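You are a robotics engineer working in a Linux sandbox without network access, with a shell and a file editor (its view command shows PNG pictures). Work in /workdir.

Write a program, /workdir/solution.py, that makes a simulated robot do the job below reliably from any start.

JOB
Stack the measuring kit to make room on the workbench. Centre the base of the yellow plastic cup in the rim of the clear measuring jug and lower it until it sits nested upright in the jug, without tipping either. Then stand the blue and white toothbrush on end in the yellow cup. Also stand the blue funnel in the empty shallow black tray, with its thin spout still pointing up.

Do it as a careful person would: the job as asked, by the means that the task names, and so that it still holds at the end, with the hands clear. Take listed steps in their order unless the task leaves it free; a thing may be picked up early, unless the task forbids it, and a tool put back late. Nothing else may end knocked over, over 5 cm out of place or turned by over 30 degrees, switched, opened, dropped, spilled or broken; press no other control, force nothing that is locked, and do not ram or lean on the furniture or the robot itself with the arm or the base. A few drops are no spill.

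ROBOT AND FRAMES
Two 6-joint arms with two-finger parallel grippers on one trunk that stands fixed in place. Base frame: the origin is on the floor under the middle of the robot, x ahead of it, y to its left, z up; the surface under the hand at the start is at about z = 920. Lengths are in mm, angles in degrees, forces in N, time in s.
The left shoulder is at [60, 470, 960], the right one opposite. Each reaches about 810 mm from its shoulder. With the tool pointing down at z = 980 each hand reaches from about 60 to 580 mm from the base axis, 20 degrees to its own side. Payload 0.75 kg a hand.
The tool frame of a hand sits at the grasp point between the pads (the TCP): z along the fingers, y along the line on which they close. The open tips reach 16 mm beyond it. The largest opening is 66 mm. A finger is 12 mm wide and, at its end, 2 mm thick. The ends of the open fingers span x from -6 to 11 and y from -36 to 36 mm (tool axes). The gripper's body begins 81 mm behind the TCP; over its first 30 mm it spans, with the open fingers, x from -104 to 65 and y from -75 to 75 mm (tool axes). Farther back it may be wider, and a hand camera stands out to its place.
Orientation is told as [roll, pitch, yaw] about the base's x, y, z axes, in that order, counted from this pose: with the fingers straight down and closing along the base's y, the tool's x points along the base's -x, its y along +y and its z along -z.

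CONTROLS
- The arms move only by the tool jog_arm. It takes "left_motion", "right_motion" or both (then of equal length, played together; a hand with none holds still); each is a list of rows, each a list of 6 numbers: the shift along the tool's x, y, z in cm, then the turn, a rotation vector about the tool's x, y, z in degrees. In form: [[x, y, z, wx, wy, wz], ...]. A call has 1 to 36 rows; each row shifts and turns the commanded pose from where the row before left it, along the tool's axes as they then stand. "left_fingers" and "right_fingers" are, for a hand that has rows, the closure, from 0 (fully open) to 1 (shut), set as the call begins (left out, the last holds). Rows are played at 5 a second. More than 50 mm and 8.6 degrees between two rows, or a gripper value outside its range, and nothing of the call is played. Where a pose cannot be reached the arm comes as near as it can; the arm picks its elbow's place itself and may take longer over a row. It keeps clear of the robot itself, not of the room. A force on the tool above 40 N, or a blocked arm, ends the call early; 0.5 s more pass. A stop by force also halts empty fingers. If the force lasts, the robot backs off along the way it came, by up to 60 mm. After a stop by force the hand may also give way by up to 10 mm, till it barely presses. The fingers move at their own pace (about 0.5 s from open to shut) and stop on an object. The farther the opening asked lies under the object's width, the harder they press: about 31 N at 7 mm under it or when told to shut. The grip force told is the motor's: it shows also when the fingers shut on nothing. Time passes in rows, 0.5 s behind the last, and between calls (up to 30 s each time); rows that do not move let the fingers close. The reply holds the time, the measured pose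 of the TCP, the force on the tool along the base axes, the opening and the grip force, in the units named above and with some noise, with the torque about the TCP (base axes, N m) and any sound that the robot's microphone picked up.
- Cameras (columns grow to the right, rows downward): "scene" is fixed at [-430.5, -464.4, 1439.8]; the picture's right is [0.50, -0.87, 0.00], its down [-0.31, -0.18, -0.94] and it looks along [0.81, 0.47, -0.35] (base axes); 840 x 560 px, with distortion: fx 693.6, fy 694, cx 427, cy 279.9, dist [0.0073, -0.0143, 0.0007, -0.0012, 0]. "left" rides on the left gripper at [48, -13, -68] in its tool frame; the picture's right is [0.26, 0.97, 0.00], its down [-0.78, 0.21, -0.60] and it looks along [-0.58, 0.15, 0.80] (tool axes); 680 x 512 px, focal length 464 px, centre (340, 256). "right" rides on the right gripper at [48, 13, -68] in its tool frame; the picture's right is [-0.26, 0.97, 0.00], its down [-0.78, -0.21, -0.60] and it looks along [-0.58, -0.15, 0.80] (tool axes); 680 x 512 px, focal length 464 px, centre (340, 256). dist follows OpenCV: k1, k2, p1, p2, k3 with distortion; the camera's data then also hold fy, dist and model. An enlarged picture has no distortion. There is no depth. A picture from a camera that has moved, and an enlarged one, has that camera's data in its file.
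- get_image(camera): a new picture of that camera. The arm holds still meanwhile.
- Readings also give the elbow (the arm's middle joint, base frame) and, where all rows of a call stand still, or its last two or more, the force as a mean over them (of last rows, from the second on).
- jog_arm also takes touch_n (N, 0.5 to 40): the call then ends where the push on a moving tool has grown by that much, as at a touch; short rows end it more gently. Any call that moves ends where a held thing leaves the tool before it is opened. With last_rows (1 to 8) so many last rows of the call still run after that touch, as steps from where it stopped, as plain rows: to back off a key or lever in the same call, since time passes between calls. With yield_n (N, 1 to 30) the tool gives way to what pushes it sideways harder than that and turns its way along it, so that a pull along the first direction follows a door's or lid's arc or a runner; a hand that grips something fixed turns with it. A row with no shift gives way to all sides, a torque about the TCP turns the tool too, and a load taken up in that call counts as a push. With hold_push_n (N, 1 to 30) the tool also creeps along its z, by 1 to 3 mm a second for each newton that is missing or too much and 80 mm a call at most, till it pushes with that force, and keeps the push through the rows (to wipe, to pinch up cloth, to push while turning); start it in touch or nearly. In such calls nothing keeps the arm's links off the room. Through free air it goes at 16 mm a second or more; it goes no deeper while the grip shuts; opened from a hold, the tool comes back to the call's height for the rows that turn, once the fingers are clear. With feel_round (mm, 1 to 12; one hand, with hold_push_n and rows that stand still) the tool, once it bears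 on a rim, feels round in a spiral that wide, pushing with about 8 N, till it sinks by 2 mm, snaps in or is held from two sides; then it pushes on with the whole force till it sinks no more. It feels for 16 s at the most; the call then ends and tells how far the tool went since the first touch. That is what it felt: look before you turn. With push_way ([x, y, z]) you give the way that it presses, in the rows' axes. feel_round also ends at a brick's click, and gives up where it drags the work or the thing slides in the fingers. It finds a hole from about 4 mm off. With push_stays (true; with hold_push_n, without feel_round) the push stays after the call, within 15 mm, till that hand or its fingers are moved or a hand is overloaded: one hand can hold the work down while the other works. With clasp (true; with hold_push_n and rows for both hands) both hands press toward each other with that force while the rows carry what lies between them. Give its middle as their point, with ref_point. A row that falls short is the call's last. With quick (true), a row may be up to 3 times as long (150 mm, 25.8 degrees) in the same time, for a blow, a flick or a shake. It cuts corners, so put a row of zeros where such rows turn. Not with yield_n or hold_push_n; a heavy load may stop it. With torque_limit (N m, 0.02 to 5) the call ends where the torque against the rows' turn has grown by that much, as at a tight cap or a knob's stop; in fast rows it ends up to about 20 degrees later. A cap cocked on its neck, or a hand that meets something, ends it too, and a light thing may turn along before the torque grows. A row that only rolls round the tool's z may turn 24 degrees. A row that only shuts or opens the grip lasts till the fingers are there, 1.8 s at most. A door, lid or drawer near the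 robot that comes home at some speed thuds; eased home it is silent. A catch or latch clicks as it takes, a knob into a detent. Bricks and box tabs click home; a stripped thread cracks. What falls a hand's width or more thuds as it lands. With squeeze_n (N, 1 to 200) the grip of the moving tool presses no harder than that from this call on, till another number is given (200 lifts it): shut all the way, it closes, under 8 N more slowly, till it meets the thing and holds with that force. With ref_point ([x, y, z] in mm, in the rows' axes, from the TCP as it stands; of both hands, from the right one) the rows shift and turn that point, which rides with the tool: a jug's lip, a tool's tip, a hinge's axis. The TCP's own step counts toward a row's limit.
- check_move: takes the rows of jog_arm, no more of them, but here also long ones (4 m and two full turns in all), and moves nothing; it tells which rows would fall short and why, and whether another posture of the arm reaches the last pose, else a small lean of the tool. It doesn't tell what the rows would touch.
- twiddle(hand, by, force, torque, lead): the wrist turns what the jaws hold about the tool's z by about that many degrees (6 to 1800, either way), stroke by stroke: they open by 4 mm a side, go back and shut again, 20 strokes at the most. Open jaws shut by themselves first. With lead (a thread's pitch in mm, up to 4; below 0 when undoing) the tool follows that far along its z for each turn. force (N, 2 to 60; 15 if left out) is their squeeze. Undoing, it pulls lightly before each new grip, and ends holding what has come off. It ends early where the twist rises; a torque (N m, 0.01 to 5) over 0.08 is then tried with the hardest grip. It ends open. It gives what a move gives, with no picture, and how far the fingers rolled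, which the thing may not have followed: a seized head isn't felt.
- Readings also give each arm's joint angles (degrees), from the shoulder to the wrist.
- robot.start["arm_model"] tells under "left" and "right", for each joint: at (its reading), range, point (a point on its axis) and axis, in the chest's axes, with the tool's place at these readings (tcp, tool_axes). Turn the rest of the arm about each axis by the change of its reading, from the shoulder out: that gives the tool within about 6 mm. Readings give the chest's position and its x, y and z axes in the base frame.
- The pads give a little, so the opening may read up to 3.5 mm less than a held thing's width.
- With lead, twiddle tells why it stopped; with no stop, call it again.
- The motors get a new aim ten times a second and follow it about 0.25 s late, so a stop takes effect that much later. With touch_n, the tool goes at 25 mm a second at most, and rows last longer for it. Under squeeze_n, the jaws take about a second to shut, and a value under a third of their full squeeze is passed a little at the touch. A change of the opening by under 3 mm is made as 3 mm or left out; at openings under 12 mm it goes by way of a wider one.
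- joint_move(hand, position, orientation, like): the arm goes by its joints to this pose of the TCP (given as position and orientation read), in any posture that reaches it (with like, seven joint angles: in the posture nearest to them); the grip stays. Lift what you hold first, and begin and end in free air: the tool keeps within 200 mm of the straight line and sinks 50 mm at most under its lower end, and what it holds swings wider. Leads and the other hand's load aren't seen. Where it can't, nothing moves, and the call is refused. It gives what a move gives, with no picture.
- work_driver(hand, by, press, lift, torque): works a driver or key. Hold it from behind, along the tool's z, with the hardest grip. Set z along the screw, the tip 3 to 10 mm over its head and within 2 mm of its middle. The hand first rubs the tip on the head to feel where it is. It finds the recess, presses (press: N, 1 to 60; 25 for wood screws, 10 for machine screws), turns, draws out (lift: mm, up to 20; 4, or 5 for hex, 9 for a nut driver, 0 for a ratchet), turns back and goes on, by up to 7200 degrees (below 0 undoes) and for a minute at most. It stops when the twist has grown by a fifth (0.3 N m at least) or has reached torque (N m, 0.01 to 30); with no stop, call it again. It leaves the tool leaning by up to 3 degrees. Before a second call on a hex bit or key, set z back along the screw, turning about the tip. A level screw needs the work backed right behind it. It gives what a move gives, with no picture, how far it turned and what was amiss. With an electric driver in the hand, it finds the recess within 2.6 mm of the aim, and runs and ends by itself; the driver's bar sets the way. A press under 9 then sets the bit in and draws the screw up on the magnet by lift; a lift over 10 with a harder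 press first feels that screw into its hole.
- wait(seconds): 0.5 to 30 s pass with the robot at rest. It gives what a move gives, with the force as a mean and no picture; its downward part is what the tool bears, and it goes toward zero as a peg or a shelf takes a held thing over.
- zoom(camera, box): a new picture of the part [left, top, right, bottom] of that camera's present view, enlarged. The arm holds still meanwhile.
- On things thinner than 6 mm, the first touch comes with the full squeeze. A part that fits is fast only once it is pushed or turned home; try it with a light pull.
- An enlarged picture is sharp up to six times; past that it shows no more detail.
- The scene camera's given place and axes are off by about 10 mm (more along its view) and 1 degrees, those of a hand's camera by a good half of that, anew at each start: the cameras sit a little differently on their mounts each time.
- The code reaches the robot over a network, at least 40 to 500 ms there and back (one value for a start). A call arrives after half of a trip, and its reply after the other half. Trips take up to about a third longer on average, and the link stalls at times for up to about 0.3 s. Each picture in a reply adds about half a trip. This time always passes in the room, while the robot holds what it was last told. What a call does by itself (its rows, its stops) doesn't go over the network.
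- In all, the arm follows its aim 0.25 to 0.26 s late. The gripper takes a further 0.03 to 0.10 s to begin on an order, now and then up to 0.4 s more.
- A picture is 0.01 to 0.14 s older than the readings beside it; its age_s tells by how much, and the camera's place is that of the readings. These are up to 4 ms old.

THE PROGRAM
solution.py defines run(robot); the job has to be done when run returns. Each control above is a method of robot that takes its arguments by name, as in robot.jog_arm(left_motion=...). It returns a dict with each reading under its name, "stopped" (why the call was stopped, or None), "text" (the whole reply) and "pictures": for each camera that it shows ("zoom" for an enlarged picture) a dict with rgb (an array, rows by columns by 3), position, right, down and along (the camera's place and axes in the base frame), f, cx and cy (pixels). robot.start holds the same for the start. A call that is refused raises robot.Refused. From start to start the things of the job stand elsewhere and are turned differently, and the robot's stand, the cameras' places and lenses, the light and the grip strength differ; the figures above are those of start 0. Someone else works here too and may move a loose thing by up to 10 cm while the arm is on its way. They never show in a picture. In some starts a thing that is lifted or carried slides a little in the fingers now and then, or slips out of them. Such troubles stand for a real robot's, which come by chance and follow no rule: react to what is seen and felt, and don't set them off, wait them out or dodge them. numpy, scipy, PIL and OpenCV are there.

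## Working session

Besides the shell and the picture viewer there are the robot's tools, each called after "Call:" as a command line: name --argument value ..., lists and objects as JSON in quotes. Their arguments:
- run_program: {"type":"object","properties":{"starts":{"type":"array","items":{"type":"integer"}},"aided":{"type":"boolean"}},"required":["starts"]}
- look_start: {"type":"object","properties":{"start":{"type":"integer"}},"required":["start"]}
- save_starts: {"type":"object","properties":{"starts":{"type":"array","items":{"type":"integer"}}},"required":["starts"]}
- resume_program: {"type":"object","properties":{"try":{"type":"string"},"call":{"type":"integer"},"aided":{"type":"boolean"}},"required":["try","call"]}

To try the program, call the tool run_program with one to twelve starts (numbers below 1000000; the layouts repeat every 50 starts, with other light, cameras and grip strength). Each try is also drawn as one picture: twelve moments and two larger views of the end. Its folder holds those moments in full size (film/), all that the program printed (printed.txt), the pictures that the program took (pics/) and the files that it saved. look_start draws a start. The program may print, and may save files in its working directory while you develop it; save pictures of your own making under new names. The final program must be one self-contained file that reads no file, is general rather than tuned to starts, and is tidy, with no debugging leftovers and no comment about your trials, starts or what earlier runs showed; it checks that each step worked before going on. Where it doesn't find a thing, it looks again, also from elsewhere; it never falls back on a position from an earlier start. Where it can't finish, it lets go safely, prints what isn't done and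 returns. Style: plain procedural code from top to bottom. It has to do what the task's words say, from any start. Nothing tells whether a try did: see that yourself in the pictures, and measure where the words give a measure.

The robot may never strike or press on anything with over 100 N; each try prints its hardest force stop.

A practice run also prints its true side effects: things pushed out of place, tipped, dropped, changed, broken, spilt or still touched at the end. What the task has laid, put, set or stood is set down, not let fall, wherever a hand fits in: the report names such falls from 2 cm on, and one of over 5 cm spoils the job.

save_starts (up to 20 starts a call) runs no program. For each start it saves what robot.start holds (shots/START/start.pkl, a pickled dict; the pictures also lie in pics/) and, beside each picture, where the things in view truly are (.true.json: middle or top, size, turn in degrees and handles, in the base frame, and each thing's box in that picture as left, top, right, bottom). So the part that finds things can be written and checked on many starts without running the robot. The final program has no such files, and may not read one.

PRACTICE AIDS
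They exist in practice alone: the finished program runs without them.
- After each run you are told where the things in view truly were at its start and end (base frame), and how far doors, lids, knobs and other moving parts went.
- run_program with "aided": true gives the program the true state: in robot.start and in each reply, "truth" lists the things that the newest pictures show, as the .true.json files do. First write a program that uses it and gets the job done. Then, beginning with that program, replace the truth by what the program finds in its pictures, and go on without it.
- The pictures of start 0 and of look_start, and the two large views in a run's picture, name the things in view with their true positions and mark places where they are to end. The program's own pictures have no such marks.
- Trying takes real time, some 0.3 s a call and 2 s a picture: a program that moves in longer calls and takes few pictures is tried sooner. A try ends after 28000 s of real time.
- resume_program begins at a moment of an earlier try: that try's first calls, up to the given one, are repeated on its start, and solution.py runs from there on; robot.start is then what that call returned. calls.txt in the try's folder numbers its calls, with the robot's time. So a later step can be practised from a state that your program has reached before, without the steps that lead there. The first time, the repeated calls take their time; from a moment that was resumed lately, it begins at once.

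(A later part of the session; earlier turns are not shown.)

Call:
run_program --starts '[340,341,342,343,344,345,346,347,348,349]'

```text
start 340: the program ran to its end; ended at 315 s after 146 calls; force stops 0; side effects: none; picture: runs/024_start340/film.png
truly, at the start (base frame, mm): plastic cup middle [324.0, -275.0, 970.0], turned -175.0 degrees; jug top [368.0, -107.0, 924.0], turned -41.0 degrees; cleaning toothbrush middle [330.0, -348.0, 928.0], turned -174.0 degrees; beaker top [324.0, -275.0, 924.0], turned -175.0 degrees; funnel middle [357.0, 360.0, 982.0], turned 166.0 degrees; draining tray top [341.0, 101.0, 922.0], turned 101.0 degrees; hex key middle [350.0, -490.0, 922.0], turned -10.0 degrees; usb stick middle [490.0, -510.0, 924.0], turned -30.0 degrees; wet cube middle [570.0, -480.0, 939.0], turned -70.0 degrees; wet pawn middle [570.0, -400.0, 949.0], turned -90.0 degrees; smudged paper towel middle [374.0, -736.0, 922.0], its own corners [[278.0, -563.0, 923.0], [208.0, -832.0, 896.0], [470.0, -909.0, 923.0], [547.0, -640.0, 923.0]], 100% lying open; measuring jug middle [379.0, -117.0, 992.0], turned -41.0 degrees; drip tray middle [630.0, -440.0, 929.0], turned -90.0 degrees; silicone mat middle [418.0, -797.0, 921.0], its own corners [[270.0, -557.0, 921.0], [254.0, -1026.0, 921.0], [566.0, -1037.0, 921.0], [582.0, -568.0, 921.0]], 100% lying open; washer start key middle [619.0, -275.0, 966.0], slid to -0.0 (shut 0.0, open 2.0); curing box door middle [624.0, 203.0, 1113.0], turned to 0.0 degrees (shut 0.0, open 110.0)
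truly, at the end (base frame, mm): plastic cup middle [367.0, -103.0, 974.0], turned -167.0 degrees; jug top [368.0, -107.0, 924.0], turned -41.0 degrees; cleaning toothbrush middle [378.0, -81.0, 1022.0], turned 75.0 degrees; beaker top [367.0, -103.0, 928.0], turned -167.0 degrees; funnel middle [334.0, 108.0, 986.0], turned 145.0 degrees; draining tray top [341.0, 101.0, 922.0], turned 101.0 degrees; hex key middle [350.0, -490.0, 922.0], turned -10.0 degrees; usb stick middle [490.0, -510.0, 924.0], turned -30.0 degrees; wet cube middle [570.0, -480.0, 939.0], turned -70.0 degrees; wet pawn middle [570.0, -400.0, 949.0], turned -90.0 degrees; smudged paper towel middle [374.0, -736.0, 922.0], its own corners [[278.0, -563.0, 923.0], [208.0, -832.0, 896.0], [470.0, -909.0, 923.0], [547.0, -640.0, 923.0]], 100% lying open; measuring jug middle [379.0, -117.0, 992.0], turned -41.0 degrees; curing box door middle [624.0, 203.0, 1113.0], turned to 0.0 degrees (shut 0.0, open 110.0)
truly, parts that move: washer start key slides from 0 (shut) to 2 (open) mm: -0 at the start, -0 to -0 on the way, -0 at the end; curing box door turns from 0 (shut) to 110 (open) degrees: 0 at the start, 0 to 0 on the way, 0 at the end; washer timer dial turns from 0 (shut) to 180 (open) degrees: 0 at the start, 0 to 0 on the way, 0 at the end; curing box timer dial turns from 0 (shut) to 180 (open) degrees: 0 at the start, 0 to 0 on the way, 0 at the end; curing box start key slides from 0 (shut) to 2 (open) mm: -0 at the start, -0 to -0 on the way, -0 at the end; bench scale tare button slides from 0 (shut) to 2 (open) mm: -0 at the start, -0 to -0 on the way, -0 at the end
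the cup is not where it was
the jug does not show from the side
the jug does not show from the side
done: the cup nested in the jug
done: the toothbrush stood in the cup
done: the funnel stood in the tray

start 341: the program ran to its end; ended at 286 s after 136 calls; force stops 0; side effects: none; picture: runs/024_start341/film.png
truly, at the start (base frame, mm): plastic cup middle [470.0, -241.0, 970.0], turned 142.0 degrees; jug top [389.0, -33.0, 924.0], turned 158.0 degrees; cleaning toothbrush middle [400.0, -367.0, 928.0], turned 11.0 degrees; beaker top [470.0, -241.0, 924.0], turned 142.0 degrees; funnel middle [500.0, 492.0, 982.0], turned -89.0 degrees; draining tray top [447.0, 200.0, 922.0], turned 110.0 degrees; hex key middle [400.0, -440.0, 922.0], turned -10.0 degrees; usb stick middle [540.0, -460.0, 924.0], turned -30.0 degrees; smudged paper towel middle [424.0, -686.0, 922.0], its own corners [[328.0, -513.0, 923.0], [258.0, -782.0, 896.0], [520.0, -859.0, 923.0], [597.0, -590.0, 923.0]], 100% lying open; draining tray middle [447.0, 200.0, 929.0], turned 110.0 degrees; wet cube middle [620.0, -430.0, 939.0], turned -70.0 degrees; silicone mat middle [468.0, -747.0, 921.0], its own corners [[320.0, -507.0, 921.0], [304.0, -976.0, 921.0], [616.0, -987.0, 921.0], [632.0, -518.0, 921.0]], 100% lying open; wet pawn middle [620.0, -350.0, 949.0], turned -90.0 degrees; stained paper towel middle [452.0, -790.0, 923.0], its own corners [[325.0, -643.0, 923.0], [310.0, -923.0, 923.0], [579.0, -937.0, 923.0], [594.0, -657.0, 923.0]], 100% lying open; curing box door middle [674.0, 253.0, 1113.0], turned to 0.0 degrees (shut 0.0, open 110.0)
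truly, at the end (base frame, mm): plastic cup middle [399.0, -35.0, 974.0], turned 144.0 degrees; jug top [389.0, -33.0, 924.0], turned 158.0 degrees; cleaning toothbrush middle [415.0, -17.0, 1021.0], turned 56.0 degrees; beaker top [399.0, -35.0, 928.0], turned 144.0 degrees; funnel middle [444.0, 192.0, 986.0], turned -113.0 degrees; hex key middle [400.0, -440.0, 922.0], turned -10.0 degrees; usb stick middle [540.0, -460.0, 924.0], turned -30.0 degrees; smudged paper towel middle [424.0, -686.0, 922.0], its own corners [[328.0, -513.0, 923.0], [258.0, -782.0, 896.0], [520.0, -859.0, 923.0], [597.0, -590.0, 923.0]], 100% lying open; draining tray middle [447.0, 200.0, 929.0], turned 110.0 degrees; wet cube middle [620.0, -430.0, 939.0], turned -70.0 degrees; curing box door middle [674.0, 253.0, 1113.0], turned to 0.0 degrees (shut 0.0, open 110.0); wet pawn middle [620.0, -350.0, 949.0], turned -90.0 degrees
truly, parts that move: curing box door turns from 0 (shut) to 110 (open) degrees: 0 at the start, 0 to 0 on the way, 0 at the end; washer timer dial turns from 0 (shut) to 180 (open) degrees: 0 at the start, 0 to 0 on the way, 0 at the end; washer start key slides from 0 (shut) to 2 (open) mm: -0 at the start, -0 to -0 on the way, -0 at the end; curing box timer dial turns from 0 (shut) to 180 (open) degrees: 0 at the start, 0 to 0 on the way, 0 at the end; curing box start key slides from 0 (shut) to 2 (open) mm: -0 at the start, -0 to -0 on the way, -0 at the end; bench scale tare button slides from 0 (shut) to 2 (open) mm: -0 at the start, -0 to -0 on the way, -0 at the end
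the brush is not where it was
done: the cup nested in the jug
done: the toothbrush stood in the cup
done: the funnel stood in the tray

start 342: the program ran to its end; ended at 242 s after 128 calls; force stops 0; side effects: none; picture: runs/024_start342/film.png
truly, at the start (base frame, mm): plastic cup middle [418.0, -239.0, 970.0], turned 22.0 degrees; jug top [438.0, -33.0, 924.0], turned -119.0 degrees; cleaning toothbrush middle [343.0, -288.0, 928.0], turned -89.0 degrees; beaker top [418.0, -239.0, 924.0], turned 22.0 degrees; funnel middle [440.0, 485.0, 982.0], turned 28.0 degrees; hex key middle [350.0, -440.0, 922.0], turned -10.0 degrees; usb stick middle [490.0, -460.0, 924.0], turned -30.0 degrees; smudged paper towel middle [374.0, -686.0, 922.0], its own corners [[278.0, -513.0, 923.0], [208.0, -782.0, 896.0], [470.0, -859.0, 923.0], [547.0, -590.0, 923.0]], 100% lying open; draining tray middle [399.0, 252.0, 929.0], turned 24.0 degrees; wet cube middle [570.0, -430.0, 939.0], turned -70.0 degrees; wet pawn middle [570.0, -350.0, 949.0], turned -90.0 degrees; silicone mat middle [418.0, -747.0, 921.0], its own corners [[270.0, -507.0, 921.0], [254.0, -976.0, 921.0], [566.0, -987.0, 921.0], [582.0, -518.0, 921.0]], 100% lying open; curing box door middle [624.0, 253.0, 1113.0], turned to 0.0 degrees (shut 0.0, open 110.0); stained paper towel middle [402.0, -790.0, 923.0], its own corners [[275.0, -643.0, 923.0], [260.0, -923.0, 923.0], [529.0, -937.0, 923.0], [544.0, -657.0, 923.0]], 100% lying open; drip tray middle [630.0, -390.0, 929.0], turned -90.0 degrees; tongs middle [560.0, 229.0, 935.0], turned -90.0 degrees
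truly, at the end (base frame, mm): plastic cup middle [432.0, -30.0, 974.0], turned 16.0 degrees; jug top [438.0, -33.0, 924.0], turned -119.0 degrees; cleaning toothbrush middle [451.0, -15.0, 1022.0], turned 47.0 degrees; beaker top [432.0, -30.0, 928.0], turned 16.0 degrees; funnel middle [405.0, 248.0, 986.0], turned -20.0 degrees; hex key middle [350.0, -440.0, 922.0], turned -10.0 degrees; usb stick middle [490.0, -460.0, 924.0], turned -30.0 degrees; draining tray middle [399.0, 252.0, 929.0], turned 24.0 degrees; smudged paper towel middle [374.0, -686.0, 922.0], its own corners [[278.0, -513.0, 923.0], [208.0, -782.0, 896.0], [470.0, -859.0, 923.0], [547.0, -590.0, 923.0]], 100% lying open; wet cube middle [570.0, -430.0, 939.0], turned -70.0 degrees; curing box door middle [624.0, 253.0, 1113.0], turned to 0.0 degrees (shut 0.0, open 110.0); wet pawn middle [570.0, -350.0, 949.0], turned -90.0 degrees; silicone mat middle [418.0, -747.0, 921.0], its own corners [[270.0, -507.0, 921.0], [254.0, -976.0, 921.0], [566.0, -987.0, 921.0], [582.0, -518.0, 921.0]], 100% lying open; tongs middle [560.0, 229.0, 935.0], turned -90.0 degrees; curing box timer dial middle [608.0, 245.0, 966.0], turned to 0.0 degrees (shut 0.0, open 180.0); drip tray middle [630.0, -390.0, 929.0], turned -90.0 degrees
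truly, parts that move: curing box door turns from 0 (shut) to 110 (open) degrees: 0 at the start, 0 to 0 on the way, 0 at the end; curing box timer dial turns from 0 (shut) to 180 (open) degrees: 0 at the start, 0 to 0 on the way, 0 at the end; washer start key slides from 0 (shut) to 2 (open) mm: -0 at the start, -0 to -0 on the way, -0 at the end; washer timer dial turns from 0 (shut) to 180 (open) degrees: 0 at the start, 0 to 0 on the way, 0 at the end; curing box start key slides from 0 (shut) to 2 (open) mm: -0 at the start, -0 to -0 on the way, -0 at the end; bench scale tare button slides from 0 (shut) to 2 (open) mm: -0 at the start, -0 to -0 on the way, -0 at the end
done: the cup nested in the jug
done: the toothbrush stood in the cup
done: the funnel stood in the tray

start 343: the program ran to its end; ended at 238 s after 130 calls; force stops 0; side effects: none; picture: runs/024_start343/film.png
truly, at the start (base frame, mm): plastic cup middle [535.0, -245.0, 970.0], turned 23.0 degrees; cleaning toothbrush middle [381.0, -366.0, 928.0], turned 0.0 degrees; beaker top [535.0, -245.0, 924.0], turned 23.0 degrees; funnel middle [496.0, 467.0, 982.0], turned 109.0 degrees; draining tray top [410.0, 209.0, 922.0], turned -26.0 degrees; hex key middle [400.0, -440.0, 922.0], turned -10.0 degrees; usb stick middle [540.0, -460.0, 924.0], turned -30.0 degrees; smudged paper towel middle [424.0, -686.0, 922.0], its own corners [[328.0, -513.0, 923.0], [258.0, -782.0, 896.0], [520.0, -859.0, 923.0], [597.0, -590.0, 923.0]], 100% lying open; draining tray middle [410.0, 209.0, 929.0], turned -26.0 degrees; measuring jug middle [388.0, -143.0, 992.0], turned 87.0 degrees; wet cube middle [620.0, -430.0, 939.0], turned -70.0 degrees; silicone mat middle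 [468.0, -747.0, 921.0], its own corners [[320.0, -507.0, 921.0], [304.0, -976.0, 921.0], [616.0, -987.0, 921.0], [632.0, -518.0, 921.0]], 100% lying open; wet pawn middle [620.0, -350.0, 949.0], turned -90.0 degrees; stained paper towel middle [452.0, -790.0, 923.0], its own corners [[325.0, -643.0, 923.0], [310.0, -923.0, 923.0], [579.0, -937.0, 923.0], [594.0, -657.0, 923.0]], 100% lying open; curing box door middle [674.0, 253.0, 1113.0], turned to 0.0 degrees (shut 0.0, open 110.0)
truly, at the end (base frame, mm): plastic cup middle [381.0, -156.0, 974.0], turned -43.0 degrees; jug top [387.0, -158.0, 924.0], turned 87.0 degrees; cleaning toothbrush middle [403.0, -145.0, 1022.0], turned 27.0 degrees; funnel middle [407.0, 215.0, 986.0], turned 112.0 degrees; hex key middle [400.0, -440.0, 922.0], turned -10.0 degrees; usb stick middle [540.0, -460.0, 924.0], turned -30.0 degrees; measuring jug middle [388.0, -143.0, 992.0], turned 87.0 degrees; draining tray middle [410.0, 209.0, 929.0], turned -26.0 degrees; smudged paper towel middle [424.0, -686.0, 922.0], its own corners [[328.0, -513.0, 923.0], [258.0, -782.0, 896.0], [520.0, -859.0, 923.0], [597.0, -590.0, 923.0]], 100% lying open; wet cube middle [620.0, -430.0, 939.0], turned -70.0 degrees; curing box door middle [674.0, 253.0, 1113.0], turned to 0.0 degrees (shut 0.0, open 110.0); wet pawn middle [620.0, -350.0, 949.0], turned -90.0 degrees
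truly, parts that move: curing box door turns from 0 (shut) to 110 (open) degrees: 0 at the start, 0 to 0 on the way, 0 at the end; washer timer dial turns from 0 (shut) to 180 (open) degrees: 0 at the start, 0 to 0 on the way, 0 at the end; washer start key slides from 0 (shut) to 2 (open) mm: -0 at the start, -0 to -0 on the way, -0 at the end; curing box timer dial turns from 0 (shut) to 180 (open) degrees: 0 at the start, 0 to 0 on the way, 0 at the end; curing box start key slides from 0 (shut) to 2 (open) mm: -0 at the start, -0 to -0 on the way, -0 at the end; bench scale tare button slides from 0 (shut) to 2 (open) mm: -0 at the start, -0 to -0 on the way, -0 at the end
done: the cup nested in the jug
done: the toothbrush stood in the cup
done: the funnel stood in the tray

start 344: the program ran to its end; ended at 267 s after 128 calls; force stops 0; side effects: none; picture: runs/024_start344/film.png
truly, at the start (base frame, mm): plastic cup middle [521.0, -318.0, 970.0], turned -148.0 degrees; jug top [611.0, -106.0, 924.0], turned -179.0 degrees; cleaning toothbrush middle [431.0, -405.0, 928.0], turned -1.0 degrees; beaker top [521.0, -318.0, 924.0], turned -148.0 degrees; funnel middle [420.0, 424.0, 982.0], turned -62.0 degrees; draining tray top [495.0, 147.0, 922.0], turned 80.0 degrees; hex key middle [450.0, -490.0, 922.0], turned -10.0 degrees; usb stick middle [590.0, -510.0, 924.0], turned -30.0 degrees; smudged paper towel middle [474.0, -736.0, 922.0], its own corners [[378.0, -563.0, 923.0], [308.0, -832.0, 896.0], [570.0, -909.0, 923.0], [647.0, -640.0, 923.0]], 100% lying open; wet cube middle [670.0, -480.0, 939.0], turned -70.0 degrees; wet pawn middle [670.0, -400.0, 949.0], turned -90.0 degrees; draining tray middle [495.0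, 147.0, 929.0], turned 80.0 degrees
truly, at the end (base frame, mm): plastic cup middle [597.0, -99.0, 974.0], turned -146.0 degrees; jug top [610.0, -108.0, 924.0], turned 178.0 degrees; cleaning toothbrush middle [610.0, -87.0, 1014.0], turned 46.0 degrees; beaker top [597.0, -99.0, 928.0], turned -146.0 degrees; funnel middle [501.0, 138.0, 986.0], turned -59.0 degrees; draining tray top [495.0, 147.0, 922.0], turned 80.0 degrees; hex key middle [450.0, -490.0, 922.0], turned -10.0 degrees; usb stick middle [590.0, -510.0, 924.0], turned -30.0 degrees; smudged paper towel middle [474.0, -736.0, 922.0], its own corners [[378.0, -563.0, 923.0], [308.0, -832.0, 896.0], [570.0, -909.0, 923.0], [647.0, -640.0, 923.0]], 100% lying open
truly, parts that move: washer timer dial turns from 0 (shut) to 180 (open) degrees: 0 at the start, 0 to 0 on the way, 0 at the end; washer start key slides from 0 (shut) to 2 (open) mm: -0 at the start, -0 to -0 on the way, -0 at the end; curing box door turns from 0 (shut) to 110 (open) degrees: 0 at the start, 0 to 0 on the way, 0 at the end; curing box timer dial turns from 0 (shut) to 180 (open) degrees: 0 at the start, 0 to 0 on the way, 0 at the end; curing box start key slides from 0 (shut) to 2 (open) mm: -0 at the start, -0 to -0 on the way, -0 at the end
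done: the cup nested in the jug
done: the toothbrush stood in the cup
done: the funnel stood in the tray

start 345: the program ran to its end; ended at 298 s after 127 calls; force stops 0; side effects: none; picture: runs/024_start345/film.png
truly, at the start (base frame, mm): plastic cup middle [501.0, -303.0, 970.0], turned -5.0 degrees; jug top [503.0, -159.0, 924.0], turned 164.0 degrees; cleaning toothbrush middle [319.0, -370.0, 928.0], turned -160.0 degrees; beaker top [501.0, -303.0, 924.0], turned -5.0 degrees; funnel middle [391.0, 355.0, 982.0], turned -121.0 degrees; draining tray top [371.0, 107.0, 922.0], turned 90.0 degrees; hex key middle [350.0, -490.0, 922.0], turned -10.0 degrees; usb stick middle [490.0, -510.0, 924.0], turned -30.0 degrees; wet cube middle [570.0, -480.0, 939.0], turned -70.0 degrees; wet pawn middle [570.0, -400.0, 949.0], turned -90.0 degrees; smudged paper towel middle [374.0, -736.0, 922.0], its own corners [[278.0, -563.0, 923.0], [208.0, -832.0, 896.0], [470.0, -909.0, 923.0], [547.0, -640.0, 923.0]], 100% lying open; measuring jug middle [489.0, -155.0, 992.0], turned 164.0 degrees; drip tray middle [630.0, -440.0, 929.0], turned -90.0 degrees; washer start key middle [619.0, -275.0, 966.0], slid to -0.0 (shut 0.0, open 2.0); silicone mat middle [418.0, -797.0, 921.0], its own corners [[270.0, -557.0, 921.0], [254.0, -1026.0, 921.0], [566.0, -1037.0, 921.0], [582.0, -568.0, 921.0]], 100% lying open; wet tower middle [670.0, -480.0, 960.0], turned -30.0 degrees
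truly, at the end (base frame, mm): plastic cup middle [501.0, -157.0, 974.0], turned -30.0 degrees; cleaning toothbrush middle [518.0, -139.0, 1022.0], turned 59.0 degrees; beaker top [501.0, -157.0, 928.0], turned -30.0 degrees; funnel middle [368.0, 99.0, 986.0], turned -127.0 degrees; hex key middle [350.0, -490.0, 922.0], turned -10.0 degrees; usb stick middle [490.0, -510.0, 924.0], turned -30.0 degrees; wet cube middle [570.0, -480.0, 939.0], turned -70.0 degrees; wet pawn middle [570.0, -400.0, 949.0], turned -90.0 degrees; curing box door middle [624.0, 203.0, 1113.0], turned to 0.0 degrees (shut 0.0, open 110.0); smudged paper towel middle [374.0, -736.0, 922.0], its own corners [[278.0, -563.0, 923.0], [208.0, -832.0, 896.0], [470.0, -909.0, 923.0], [547.0, -640.0, 923.0]], 100% lying open; measuring jug middle [489.0, -155.0, 992.0], turned 164.0 degrees
truly, parts that move: washer start key slides from 0 (shut) to 2 (open) mm: -0 at the start, -0 to -0 on the way, -0 at the end; curing box door turns from 0 (shut) to 110 (open) degrees: 0 at the start, 0 to 0 on the way, 0 at the end; washer timer dial turns from 0 (shut) to 180 (open) degrees: 0 at the start, 0 to 0 on the way, 0 at the end; curing box timer dial turns from 0 (shut) to 180 (open) degrees: 0 at the start, 0 to 0 on the way, 0 at the end; curing box start key slides from 0 (shut) to 2 (open) mm: -0 at the start, -0 to -0 on the way, -0 at the end; bench scale tare button slides from 0 (shut) to 2 (open) mm: -0 at the start, -0 to -0 on the way, -0 at the end
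done: the cup nested in the jug
done: the toothbrush stood in the cup
done: the funnel stood in the tray

start 346: the program ran to its end; ended at 292 s after 146 calls; force stops 0; side effects: none; picture: runs/024_start346/film.png
truly, at the start (base frame, mm): plastic cup middle [532.0, -336.0, 970.0], turned -54.0 degrees; jug top [387.0, -184.0, 924.0], turned 83.0 degrees; cleaning toothbrush middle [361.0, -344.0, 928.0], turned 29.0 degrees; beaker top [532.0, -336.0, 924.0], turned -54.0 degrees; funnel middle [495.0, 376.0, 982.0], turned 18.0 degrees; draining tray top [427.0, 76.0, 922.0], turned -112.0 degrees; hex key middle [400.0, -540.0, 922.0], turned -10.0 degrees; usb stick middle [540.0, -560.0, 924.0], turned -30.0 degrees; measuring jug middle [389.0, -169.0, 992.0], turned 83.0 degrees; wet pawn middle [620.0, -450.0, 949.0], turned -90.0 degrees; wet cube middle [620.0, -530.0, 939.0], turned -70.0 degrees; smudged paper towel middle [424.0, -786.0, 922.0], its own corners [[328.0, -613.0, 923.0], [258.0, -882.0, 896.0], [520.0, -959.0, 923.0], [597.0, -690.0, 923.0]], 100% lying open; washer start key middle [669.0, -325.0, 966.0], slid to -0.0 (shut 0.0, open 2.0); drip tray middle [680.0, -490.0, 929.0], turned -90.0 degrees
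truly, at the end (base frame, mm): plastic cup middle [388.0, -183.0, 974.0], turned -47.0 degrees; jug top [387.0, -184.0, 924.0], turned 83.0 degrees; cleaning toothbrush middle [408.0, -168.0, 1022.0], turned 44.0 degrees; beaker top [388.0, -183.0, 928.0], turned -47.0 degrees; funnel middle [435.0, 79.0, 986.0], turned 25.0 degrees; hex key middle [400.0, -540.0, 922.0], turned -10.0 degrees; measuring jug middle [389.0, -170.0, 992.0], turned 83.0 degrees; usb stick middle [540.0, -560.0, 924.0], turned -30.0 degrees; wet pawn middle [620.0, -450.0, 949.0], turned -90.0 degrees; wet cube middle [620.0, -530.0, 939.0], turned -70.0 degrees
truly, parts that move: washer start key slides from 0 (shut) to 2 (open) mm: -0 at the start, -0 to -0 on the way, -0 at the end; washer timer dial turns from 0 (shut) to 180 (open) degrees: 0 at the start, 0 to 0 on the way, 0 at the end; curing box door turns from 0 (shut) to 110 (open) degrees: 0 at the start, 0 to 0 on the way, 0 at the end; curing box timer dial turns from 0 (shut) to 180 (open) degrees: 0 at the start, 0 to 0 on the way, 0 at the end; curing box start key slides from 0 (shut) to 2 (open) mm: -0 at the start, -0 to -0 on the way, -0 at the end; bench scale tare button slides from 0 (shut) to 2 (open) mm: -0 at the start, -0 to -0 on the way, -0 at the end
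setting the brush down on the bench
done: the cup nested in the jug
done: the toothbrush stood in the cup
done: the funnel stood in the tray

start 347: the program ran to its end; ended at 290 s after 128 calls; force stops 0; side effects: none; picture: runs/024_start347/film.png
truly, at the start (base frame, mm): plastic cup middle [595.0, -297.0, 970.0], turned -86.0 degrees; cleaning toothbrush middle [430.0, -350.0, 928.0], turned 121.0 degrees; beaker top [595.0, -297.0, 924.0], turned -86.0 degrees; funnel middle [477.0, 437.0, 982.0], turned -54.0 degrees; draining tray top [422.0, 151.0, 922.0], turned -170.0 degrees; hex key middle [450.0, -490.0, 922.0], turned -10.0 degrees; usb stick middle [590.0, -510.0, 924.0], turned -30.0 degrees; smudged paper towel middle [474.0, -736.0, 922.0], its own corners [[378.0, -563.0, 923.0], [308.0, -832.0, 896.0], [570.0, -909.0, 923.0], [647.0, -640.0, 923.0]], 100% lying open; draining tray middle [422.0, 151.0, 929.0], turned -170.0 degrees; wet cube middle [670.0, -480.0, 939.0], turned -70.0 degrees; measuring jug middle [442.0, -99.0, 992.0], turned 154.0 degrees; wet pawn middle [670.0, -400.0, 949.0], turned -90.0 degrees
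truly, at the end (base frame, mm): plastic cup middle [461.0, -112.0, 974.0], turned -82.0 degrees; jug top [455.0, -105.0, 924.0], turned 155.0 degrees; cleaning toothbrush middle [474.0, -91.0, 1022.0], turned 61.0 degrees; beaker top [461.0, -112.0, 928.0], turned -82.0 degrees; funnel middle [416.0, 144.0, 986.0], turned -130.0 degrees; hex key middle [450.0, -490.0, 922.0], turned -10.0 degrees; usb stick middle [590.0, -510.0, 924.0], turned -30.0 degrees; draining tray middle [422.0, 151.0, 929.0], turned -170.0 degrees; measuring jug middle [442.0, -99.0, 992.0], turned 155.0 degrees
truly, parts that move: washer timer dial turns from 0 (shut) to 180 (open) degrees: 0 at the start, 0 to 0 on the way, 0 at the end; washer start key slides from 0 (shut) to 2 (open) mm: -0 at the start, -0 to -0 on the way, -0 at the end; curing box door turns from 0 (shut) to 110 (open) degrees: 0 at the start, 0 to 0 on the way, 0 at the end; curing box timer dial turns from 0 (shut) to 180 (open) degrees: 0 at the start, 0 to 0 on the way, 0 at the end; curing box start key slides from 0 (shut) to 2 (open) mm: -0 at the start, -0 to -0 on the way, -0 at the end
done: the cup nested in the jug
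done: the toothbrush stood in the cup
done: the funnel stood in the tray

start 348: the program ran to its end; ended at 263 s after 128 calls; force stops 0; side effects: none; picture: runs/024_start348/film.png
truly, at the start (base frame, mm): plastic cup middle [462.0, -438.0, 970.0], turned -167.0 degrees; jug top [364.0, -93.0, 924.0], turned 136.0 degrees; cleaning toothbrush middle [334.0, -410.0, 928.0], turned 89.0 degrees; beaker top [462.0, -438.0, 924.0], turned -167.0 degrees; funnel middle [459.0, 401.0, 982.0], turned 101.0 degrees; hex key middle [350.0, -540.0, 922.0], turned -10.0 degrees; usb stick middle [490.0, -560.0, 924.0], turned -30.0 degrees; wet pawn middle [570.0, -450.0, 949.0], turned -90.0 degrees; wet cube middle [570.0, -530.0, 939.0], turned -70.0 degrees; washer start key middle [619.0, -325.0, 966.0], slid to -0.0 (shut 0.0, open 2.0); smudged paper towel middle [374.0, -786.0, 922.0], its own corners [[278.0, -613.0, 923.0], [208.0, -882.0, 896.0], [470.0, -959.0, 923.0], [547.0, -690.0, 923.0]], 100% lying open; drip tray middle [630.0, -490.0, 929.0], turned -90.0 degrees; washer timer dial middle [608.0, -255.0, 966.0], turned to 0.0 degrees (shut 0.0, open 180.0); measuring jug middle [353.0, -83.0, 992.0], turned 136.0 degrees; wet tower middle [670.0, -530.0, 960.0], turned -30.0 degrees; draining tray middle [400.0, 120.0, 929.0], turned -90.0 degrees
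truly, at the end (base frame, mm): plastic cup middle [367.0, -95.0, 974.0], turned -143.0 degrees; jug top [364.0, -93.0, 924.0], turned 136.0 degrees; cleaning toothbrush middle [375.0, -72.0, 1022.0], turned 70.0 degrees; beaker top [367.0, -95.0, 928.0], turned -143.0 degrees; funnel middle [404.0, 123.0, 986.0], turned 51.0 degrees; hex key middle [350.0, -540.0, 922.0], turned -10.0 degrees; usb stick middle [490.0, -560.0, 924.0], turned -30.0 degrees; wet pawn middle [570.0, -450.0, 949.0], turned -90.0 degrees; wet cube middle [570.0, -530.0, 939.0], turned -70.0 degrees; washer start key middle [619.0, -325.0, 966.0], slid to -0.0 (shut 0.0, open 2.0); measuring jug middle [353.0, -83.0, 992.0], turned 136.0 degrees; washer timer dial middle [608.0, -255.0, 966.0], turned to 0.0 degrees (shut 0.0, open 180.0)
truly, parts that move: washer start key slides from 0 (shut) to 2 (open) mm: -0 at the start, -0 to -0 on the way, -0 at the end; washer timer dial turns from 0 (shut) to 180 (open) degrees: 0 at the start, 0 to 0 on the way, 0 at the end; curing box door turns from 0 (shut) to 110 (open) degrees: 0 at the start, 0 to 0 on the way, 0 at the end; curing box start key slides from 0 (shut) to 2 (open) mm: -0 at the start, -0 to -0 on the way, -0 at the end; curing box timer dial turns from 0 (shut) to 180 (open) degrees: 0 at the start, 0 to 0 on the way, 0 at the end; bench scale tare button slides from 0 (shut) to 2 (open) mm: -0 at the start, -0 to -0 on the way, -0 at the end
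done: the cup nested in the jug
done: the toothbrush stood in the cup
done: the funnel stood in the tray

start 349: the program ran to its end; ended at 342 s after 143 calls; force stops 0; side effects: none; picture: runs/024_start349/film.png
truly, at the start (base frame, mm): plastic cup middle [480.0, -273.0, 970.0], turned -83.0 degrees; cleaning toothbrush middle [368.0, -393.0, 928.0], turned 33.0 degrees; beaker top [480.0, -273.0, 924.0], turned -83.0 degrees; funnel middle [388.0, 412.0, 982.0], turned 84.0 degrees; draining tray top [333.0, 145.0, 922.0], turned 144.0 degrees; hex key middle [350.0, -490.0, 922.0], turned -10.0 degrees; usb stick middle [490.0, -510.0, 924.0], turned -30.0 degrees; wet cube middle [570.0, -480.0, 939.0], turned -70.0 degrees; wet pawn middle [570.0, -400.0, 949.0], turned -90.0 degrees; smudged paper towel middle [374.0, -736.0, 922.0], its own corners [[278.0, -563.0, 923.0], [208.0, -832.0, 896.0], [470.0, -909.0, 923.0], [547.0, -640.0, 923.0]], 100% lying open; draining tray middle [333.0, 145.0, 929.0], turned 144.0 degrees; measuring jug middle [431.0, -130.0, 992.0], turned -24.0 degrees; drip tray middle [630.0, -440.0, 929.0], turned -90.0 degrees; silicone mat middle [418.0, -797.0, 921.0], its own corners [[270.0, -557.0, 921.0], [254.0, -1026.0, 921.0], [566.0, -1037.0, 921.0], [582.0, -568.0, 921.0]], 100% lying open; curing box door middle [624.0, 203.0, 1113.0], turned to 0.0 degrees (shut 0.0, open 110.0); wet tower middle [670.0, -480.0, 960.0], turned -30.0 degrees
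truly, at the end (base frame, mm): plastic cup middle [416.0, -121.0, 974.0], turned -110.0 degrees; jug top [418.0, -124.0, 924.0], turned -24.0 degrees; cleaning toothbrush middle [427.0, -100.0, 1022.0], turned 60.0 degrees; beaker top [416.0, -121.0, 928.0], turned -110.0 degrees; funnel middle [334.0, 150.0, 986.0], turned 102.0 degrees; hex key middle [350.0, -490.0, 922.0], turned -10.0 degrees; usb stick middle [490.0, -510.0, 924.0], turned -30.0 degrees; wet cube middle [570.0, -480.0, 939.0], turned -70.0 degrees; wet pawn middle [570.0, -400.0, 949.0], turned -90.0 degrees; measuring jug middle [431.0, -130.0, 992.0], turned -24.0 degrees; curing box door middle [624.0, 203.0, 1113.0], turned to 0.0 degrees (shut 0.0, open 110.0); smudged paper towel middle [374.0, -736.0, 922.0], its own corners [[278.0, -563.0, 923.0], [208.0, -832.0, 896.0], [470.0, -909.0, 923.0], [547.0, -640.0, 923.0]], 100% lying open; draining tray middle [333.0, 145.0, 929.0], turned 144.0 degrees; washer start key middle [619.0, -275.0, 966.0], slid to -0.0 (shut 0.0, open 2.0); drip tray middle [630.0, -440.0, 929.0], turned -90.0 degrees
truly, parts that move: curing box door turns from 0 (shut) to 110 (open) degrees: 0 at the start, 0 to 0 on the way, 0 at the end; washer start key slides from 0 (shut) to 2 (open) mm: -0 at the start, -0 to -0 on the way, -0 at the end; washer timer dial turns from 0 (shut) to 180 (open) degrees: 0 at the start, 0 to 0 on the way, 0 at the end; curing box timer dial turns from 0 (shut) to 180 (open) degrees: 0 at the start, 0 to 0 on the way, 0 at the end; curing box start key slides from 0 (shut) to 2 (open) mm: -0 at the start, -0 to -0 on the way, -0 at the end; bench scale tare button slides from 0 (shut) to 2 (open) mm: -0 at the start, -0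 to -0 on the way, -0 at the end
looking round for the tray
done: the cup nested in the jug
done: the toothbrush stood in the cup
done: the funnel stood in the tray
```

```bash
cd /workdir && cp solution.py solution_024.py && cat > ends.py <<'E'
import sys,glob
from PIL import Image, ImageDraw
ims=[]
for d in sorted(glob.glob(f'runs/{sys.argv[1]}_start*')):
    im=Image.open(sorted(glob.glob(d+'/film/*.png'))[-1]).convert('RGB').crop((20,0,620,400)).resize((510,340),Image.LANCZOS)
    ImageDraw.Draw(im).text((5,5),d[14:],fill=(255,0,0)); ims.append(im)
M=Image.new('RGB',(510*3,340*((len(ims)+2)//3)))
for i,im in enumerate(ims): M.paste(im,((i%3)*510,(i//3)*340))
M.save('v/a.jpg',quality=92)
E
python3 ends.py 024
```

```text
(no output)
```

View /workdir/v/a.jpg

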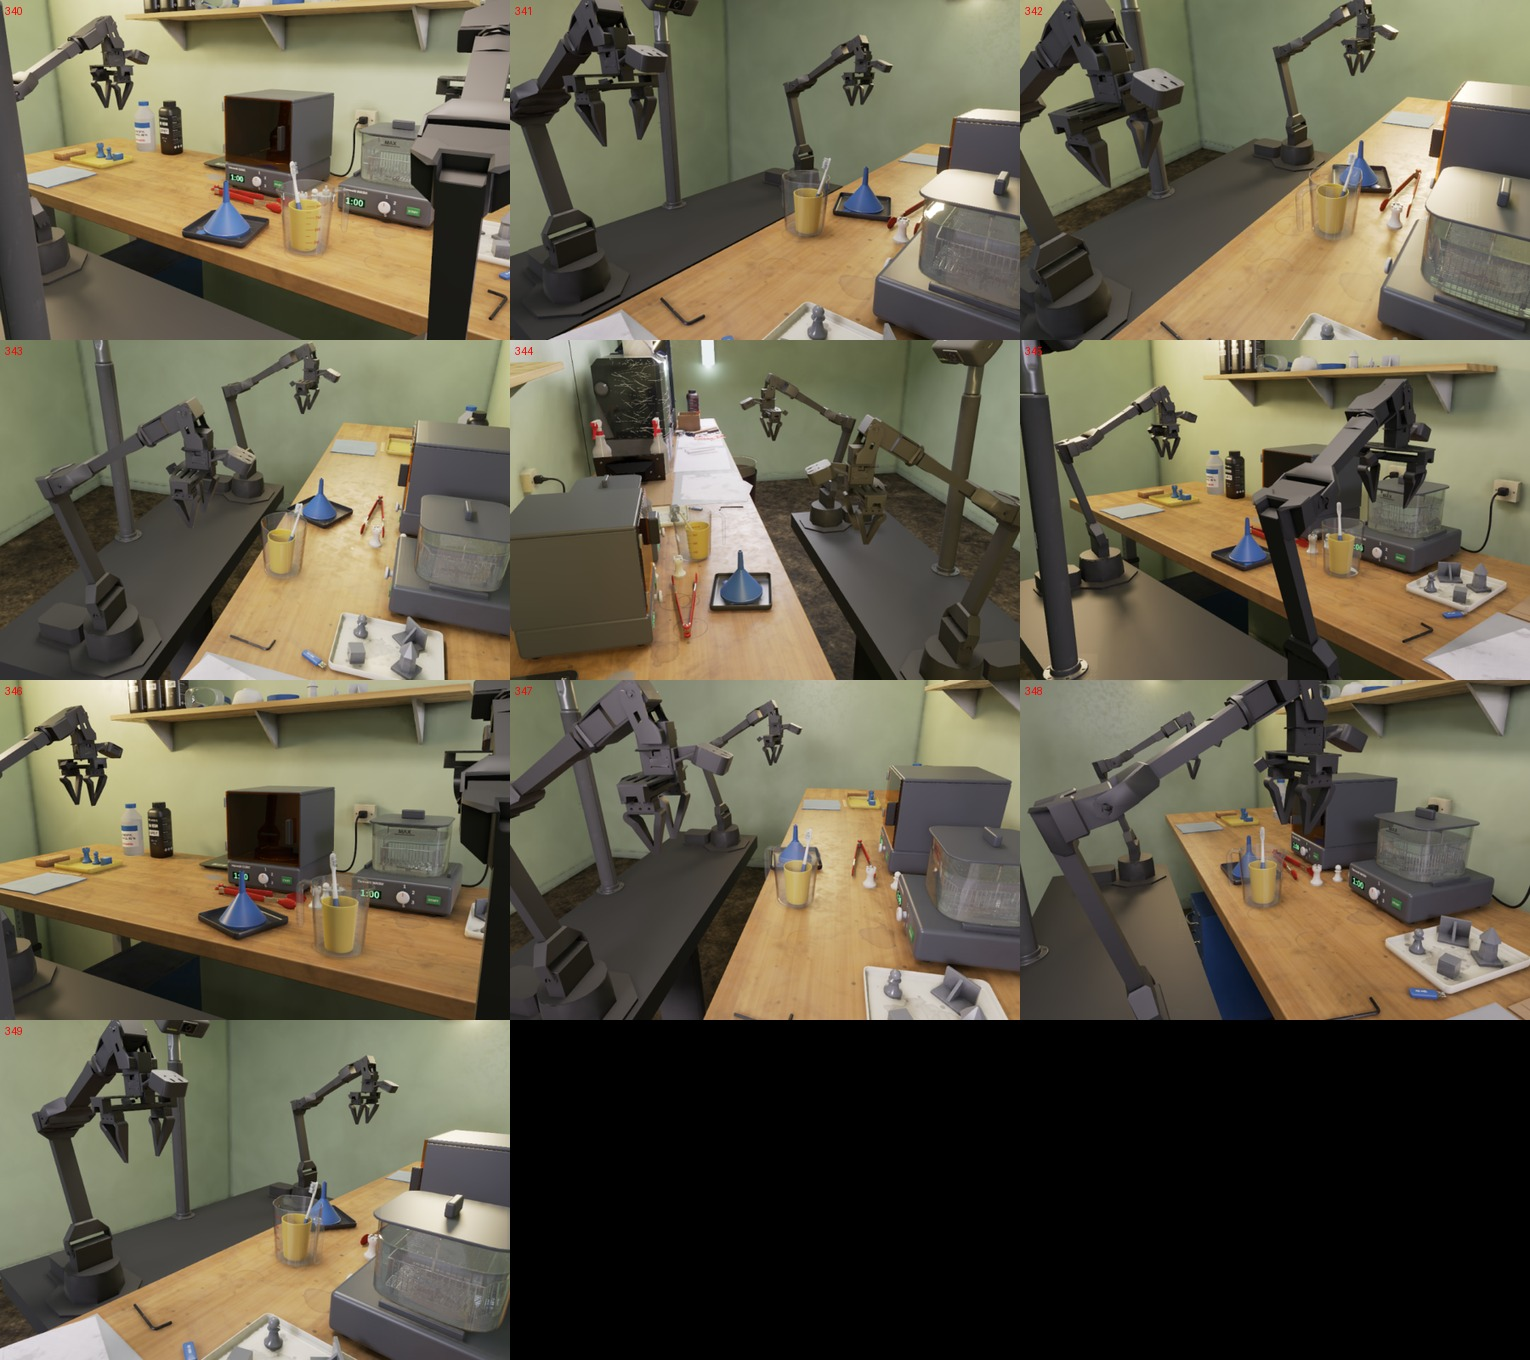

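```bash
cd /workdir && md5sum solution.py solution_024.py && wc -l solution.py && python3 -m py_compile solution.py && echo compiled && grep -nE "truth|open\(|pickle|imwrite|np\.save|np\.load|\.save\(" solution.py; ls -d */ | head -50
```

```text
bcb892c11cfdf3699fce6f72c5f529a8  solution.py
bcb892c11cfdf3699fce6f72c5f529a8  solution_024.py
1309 solution.py
compiled
__pycache__/
pics/
runs/
shots/
start0/
v/
```

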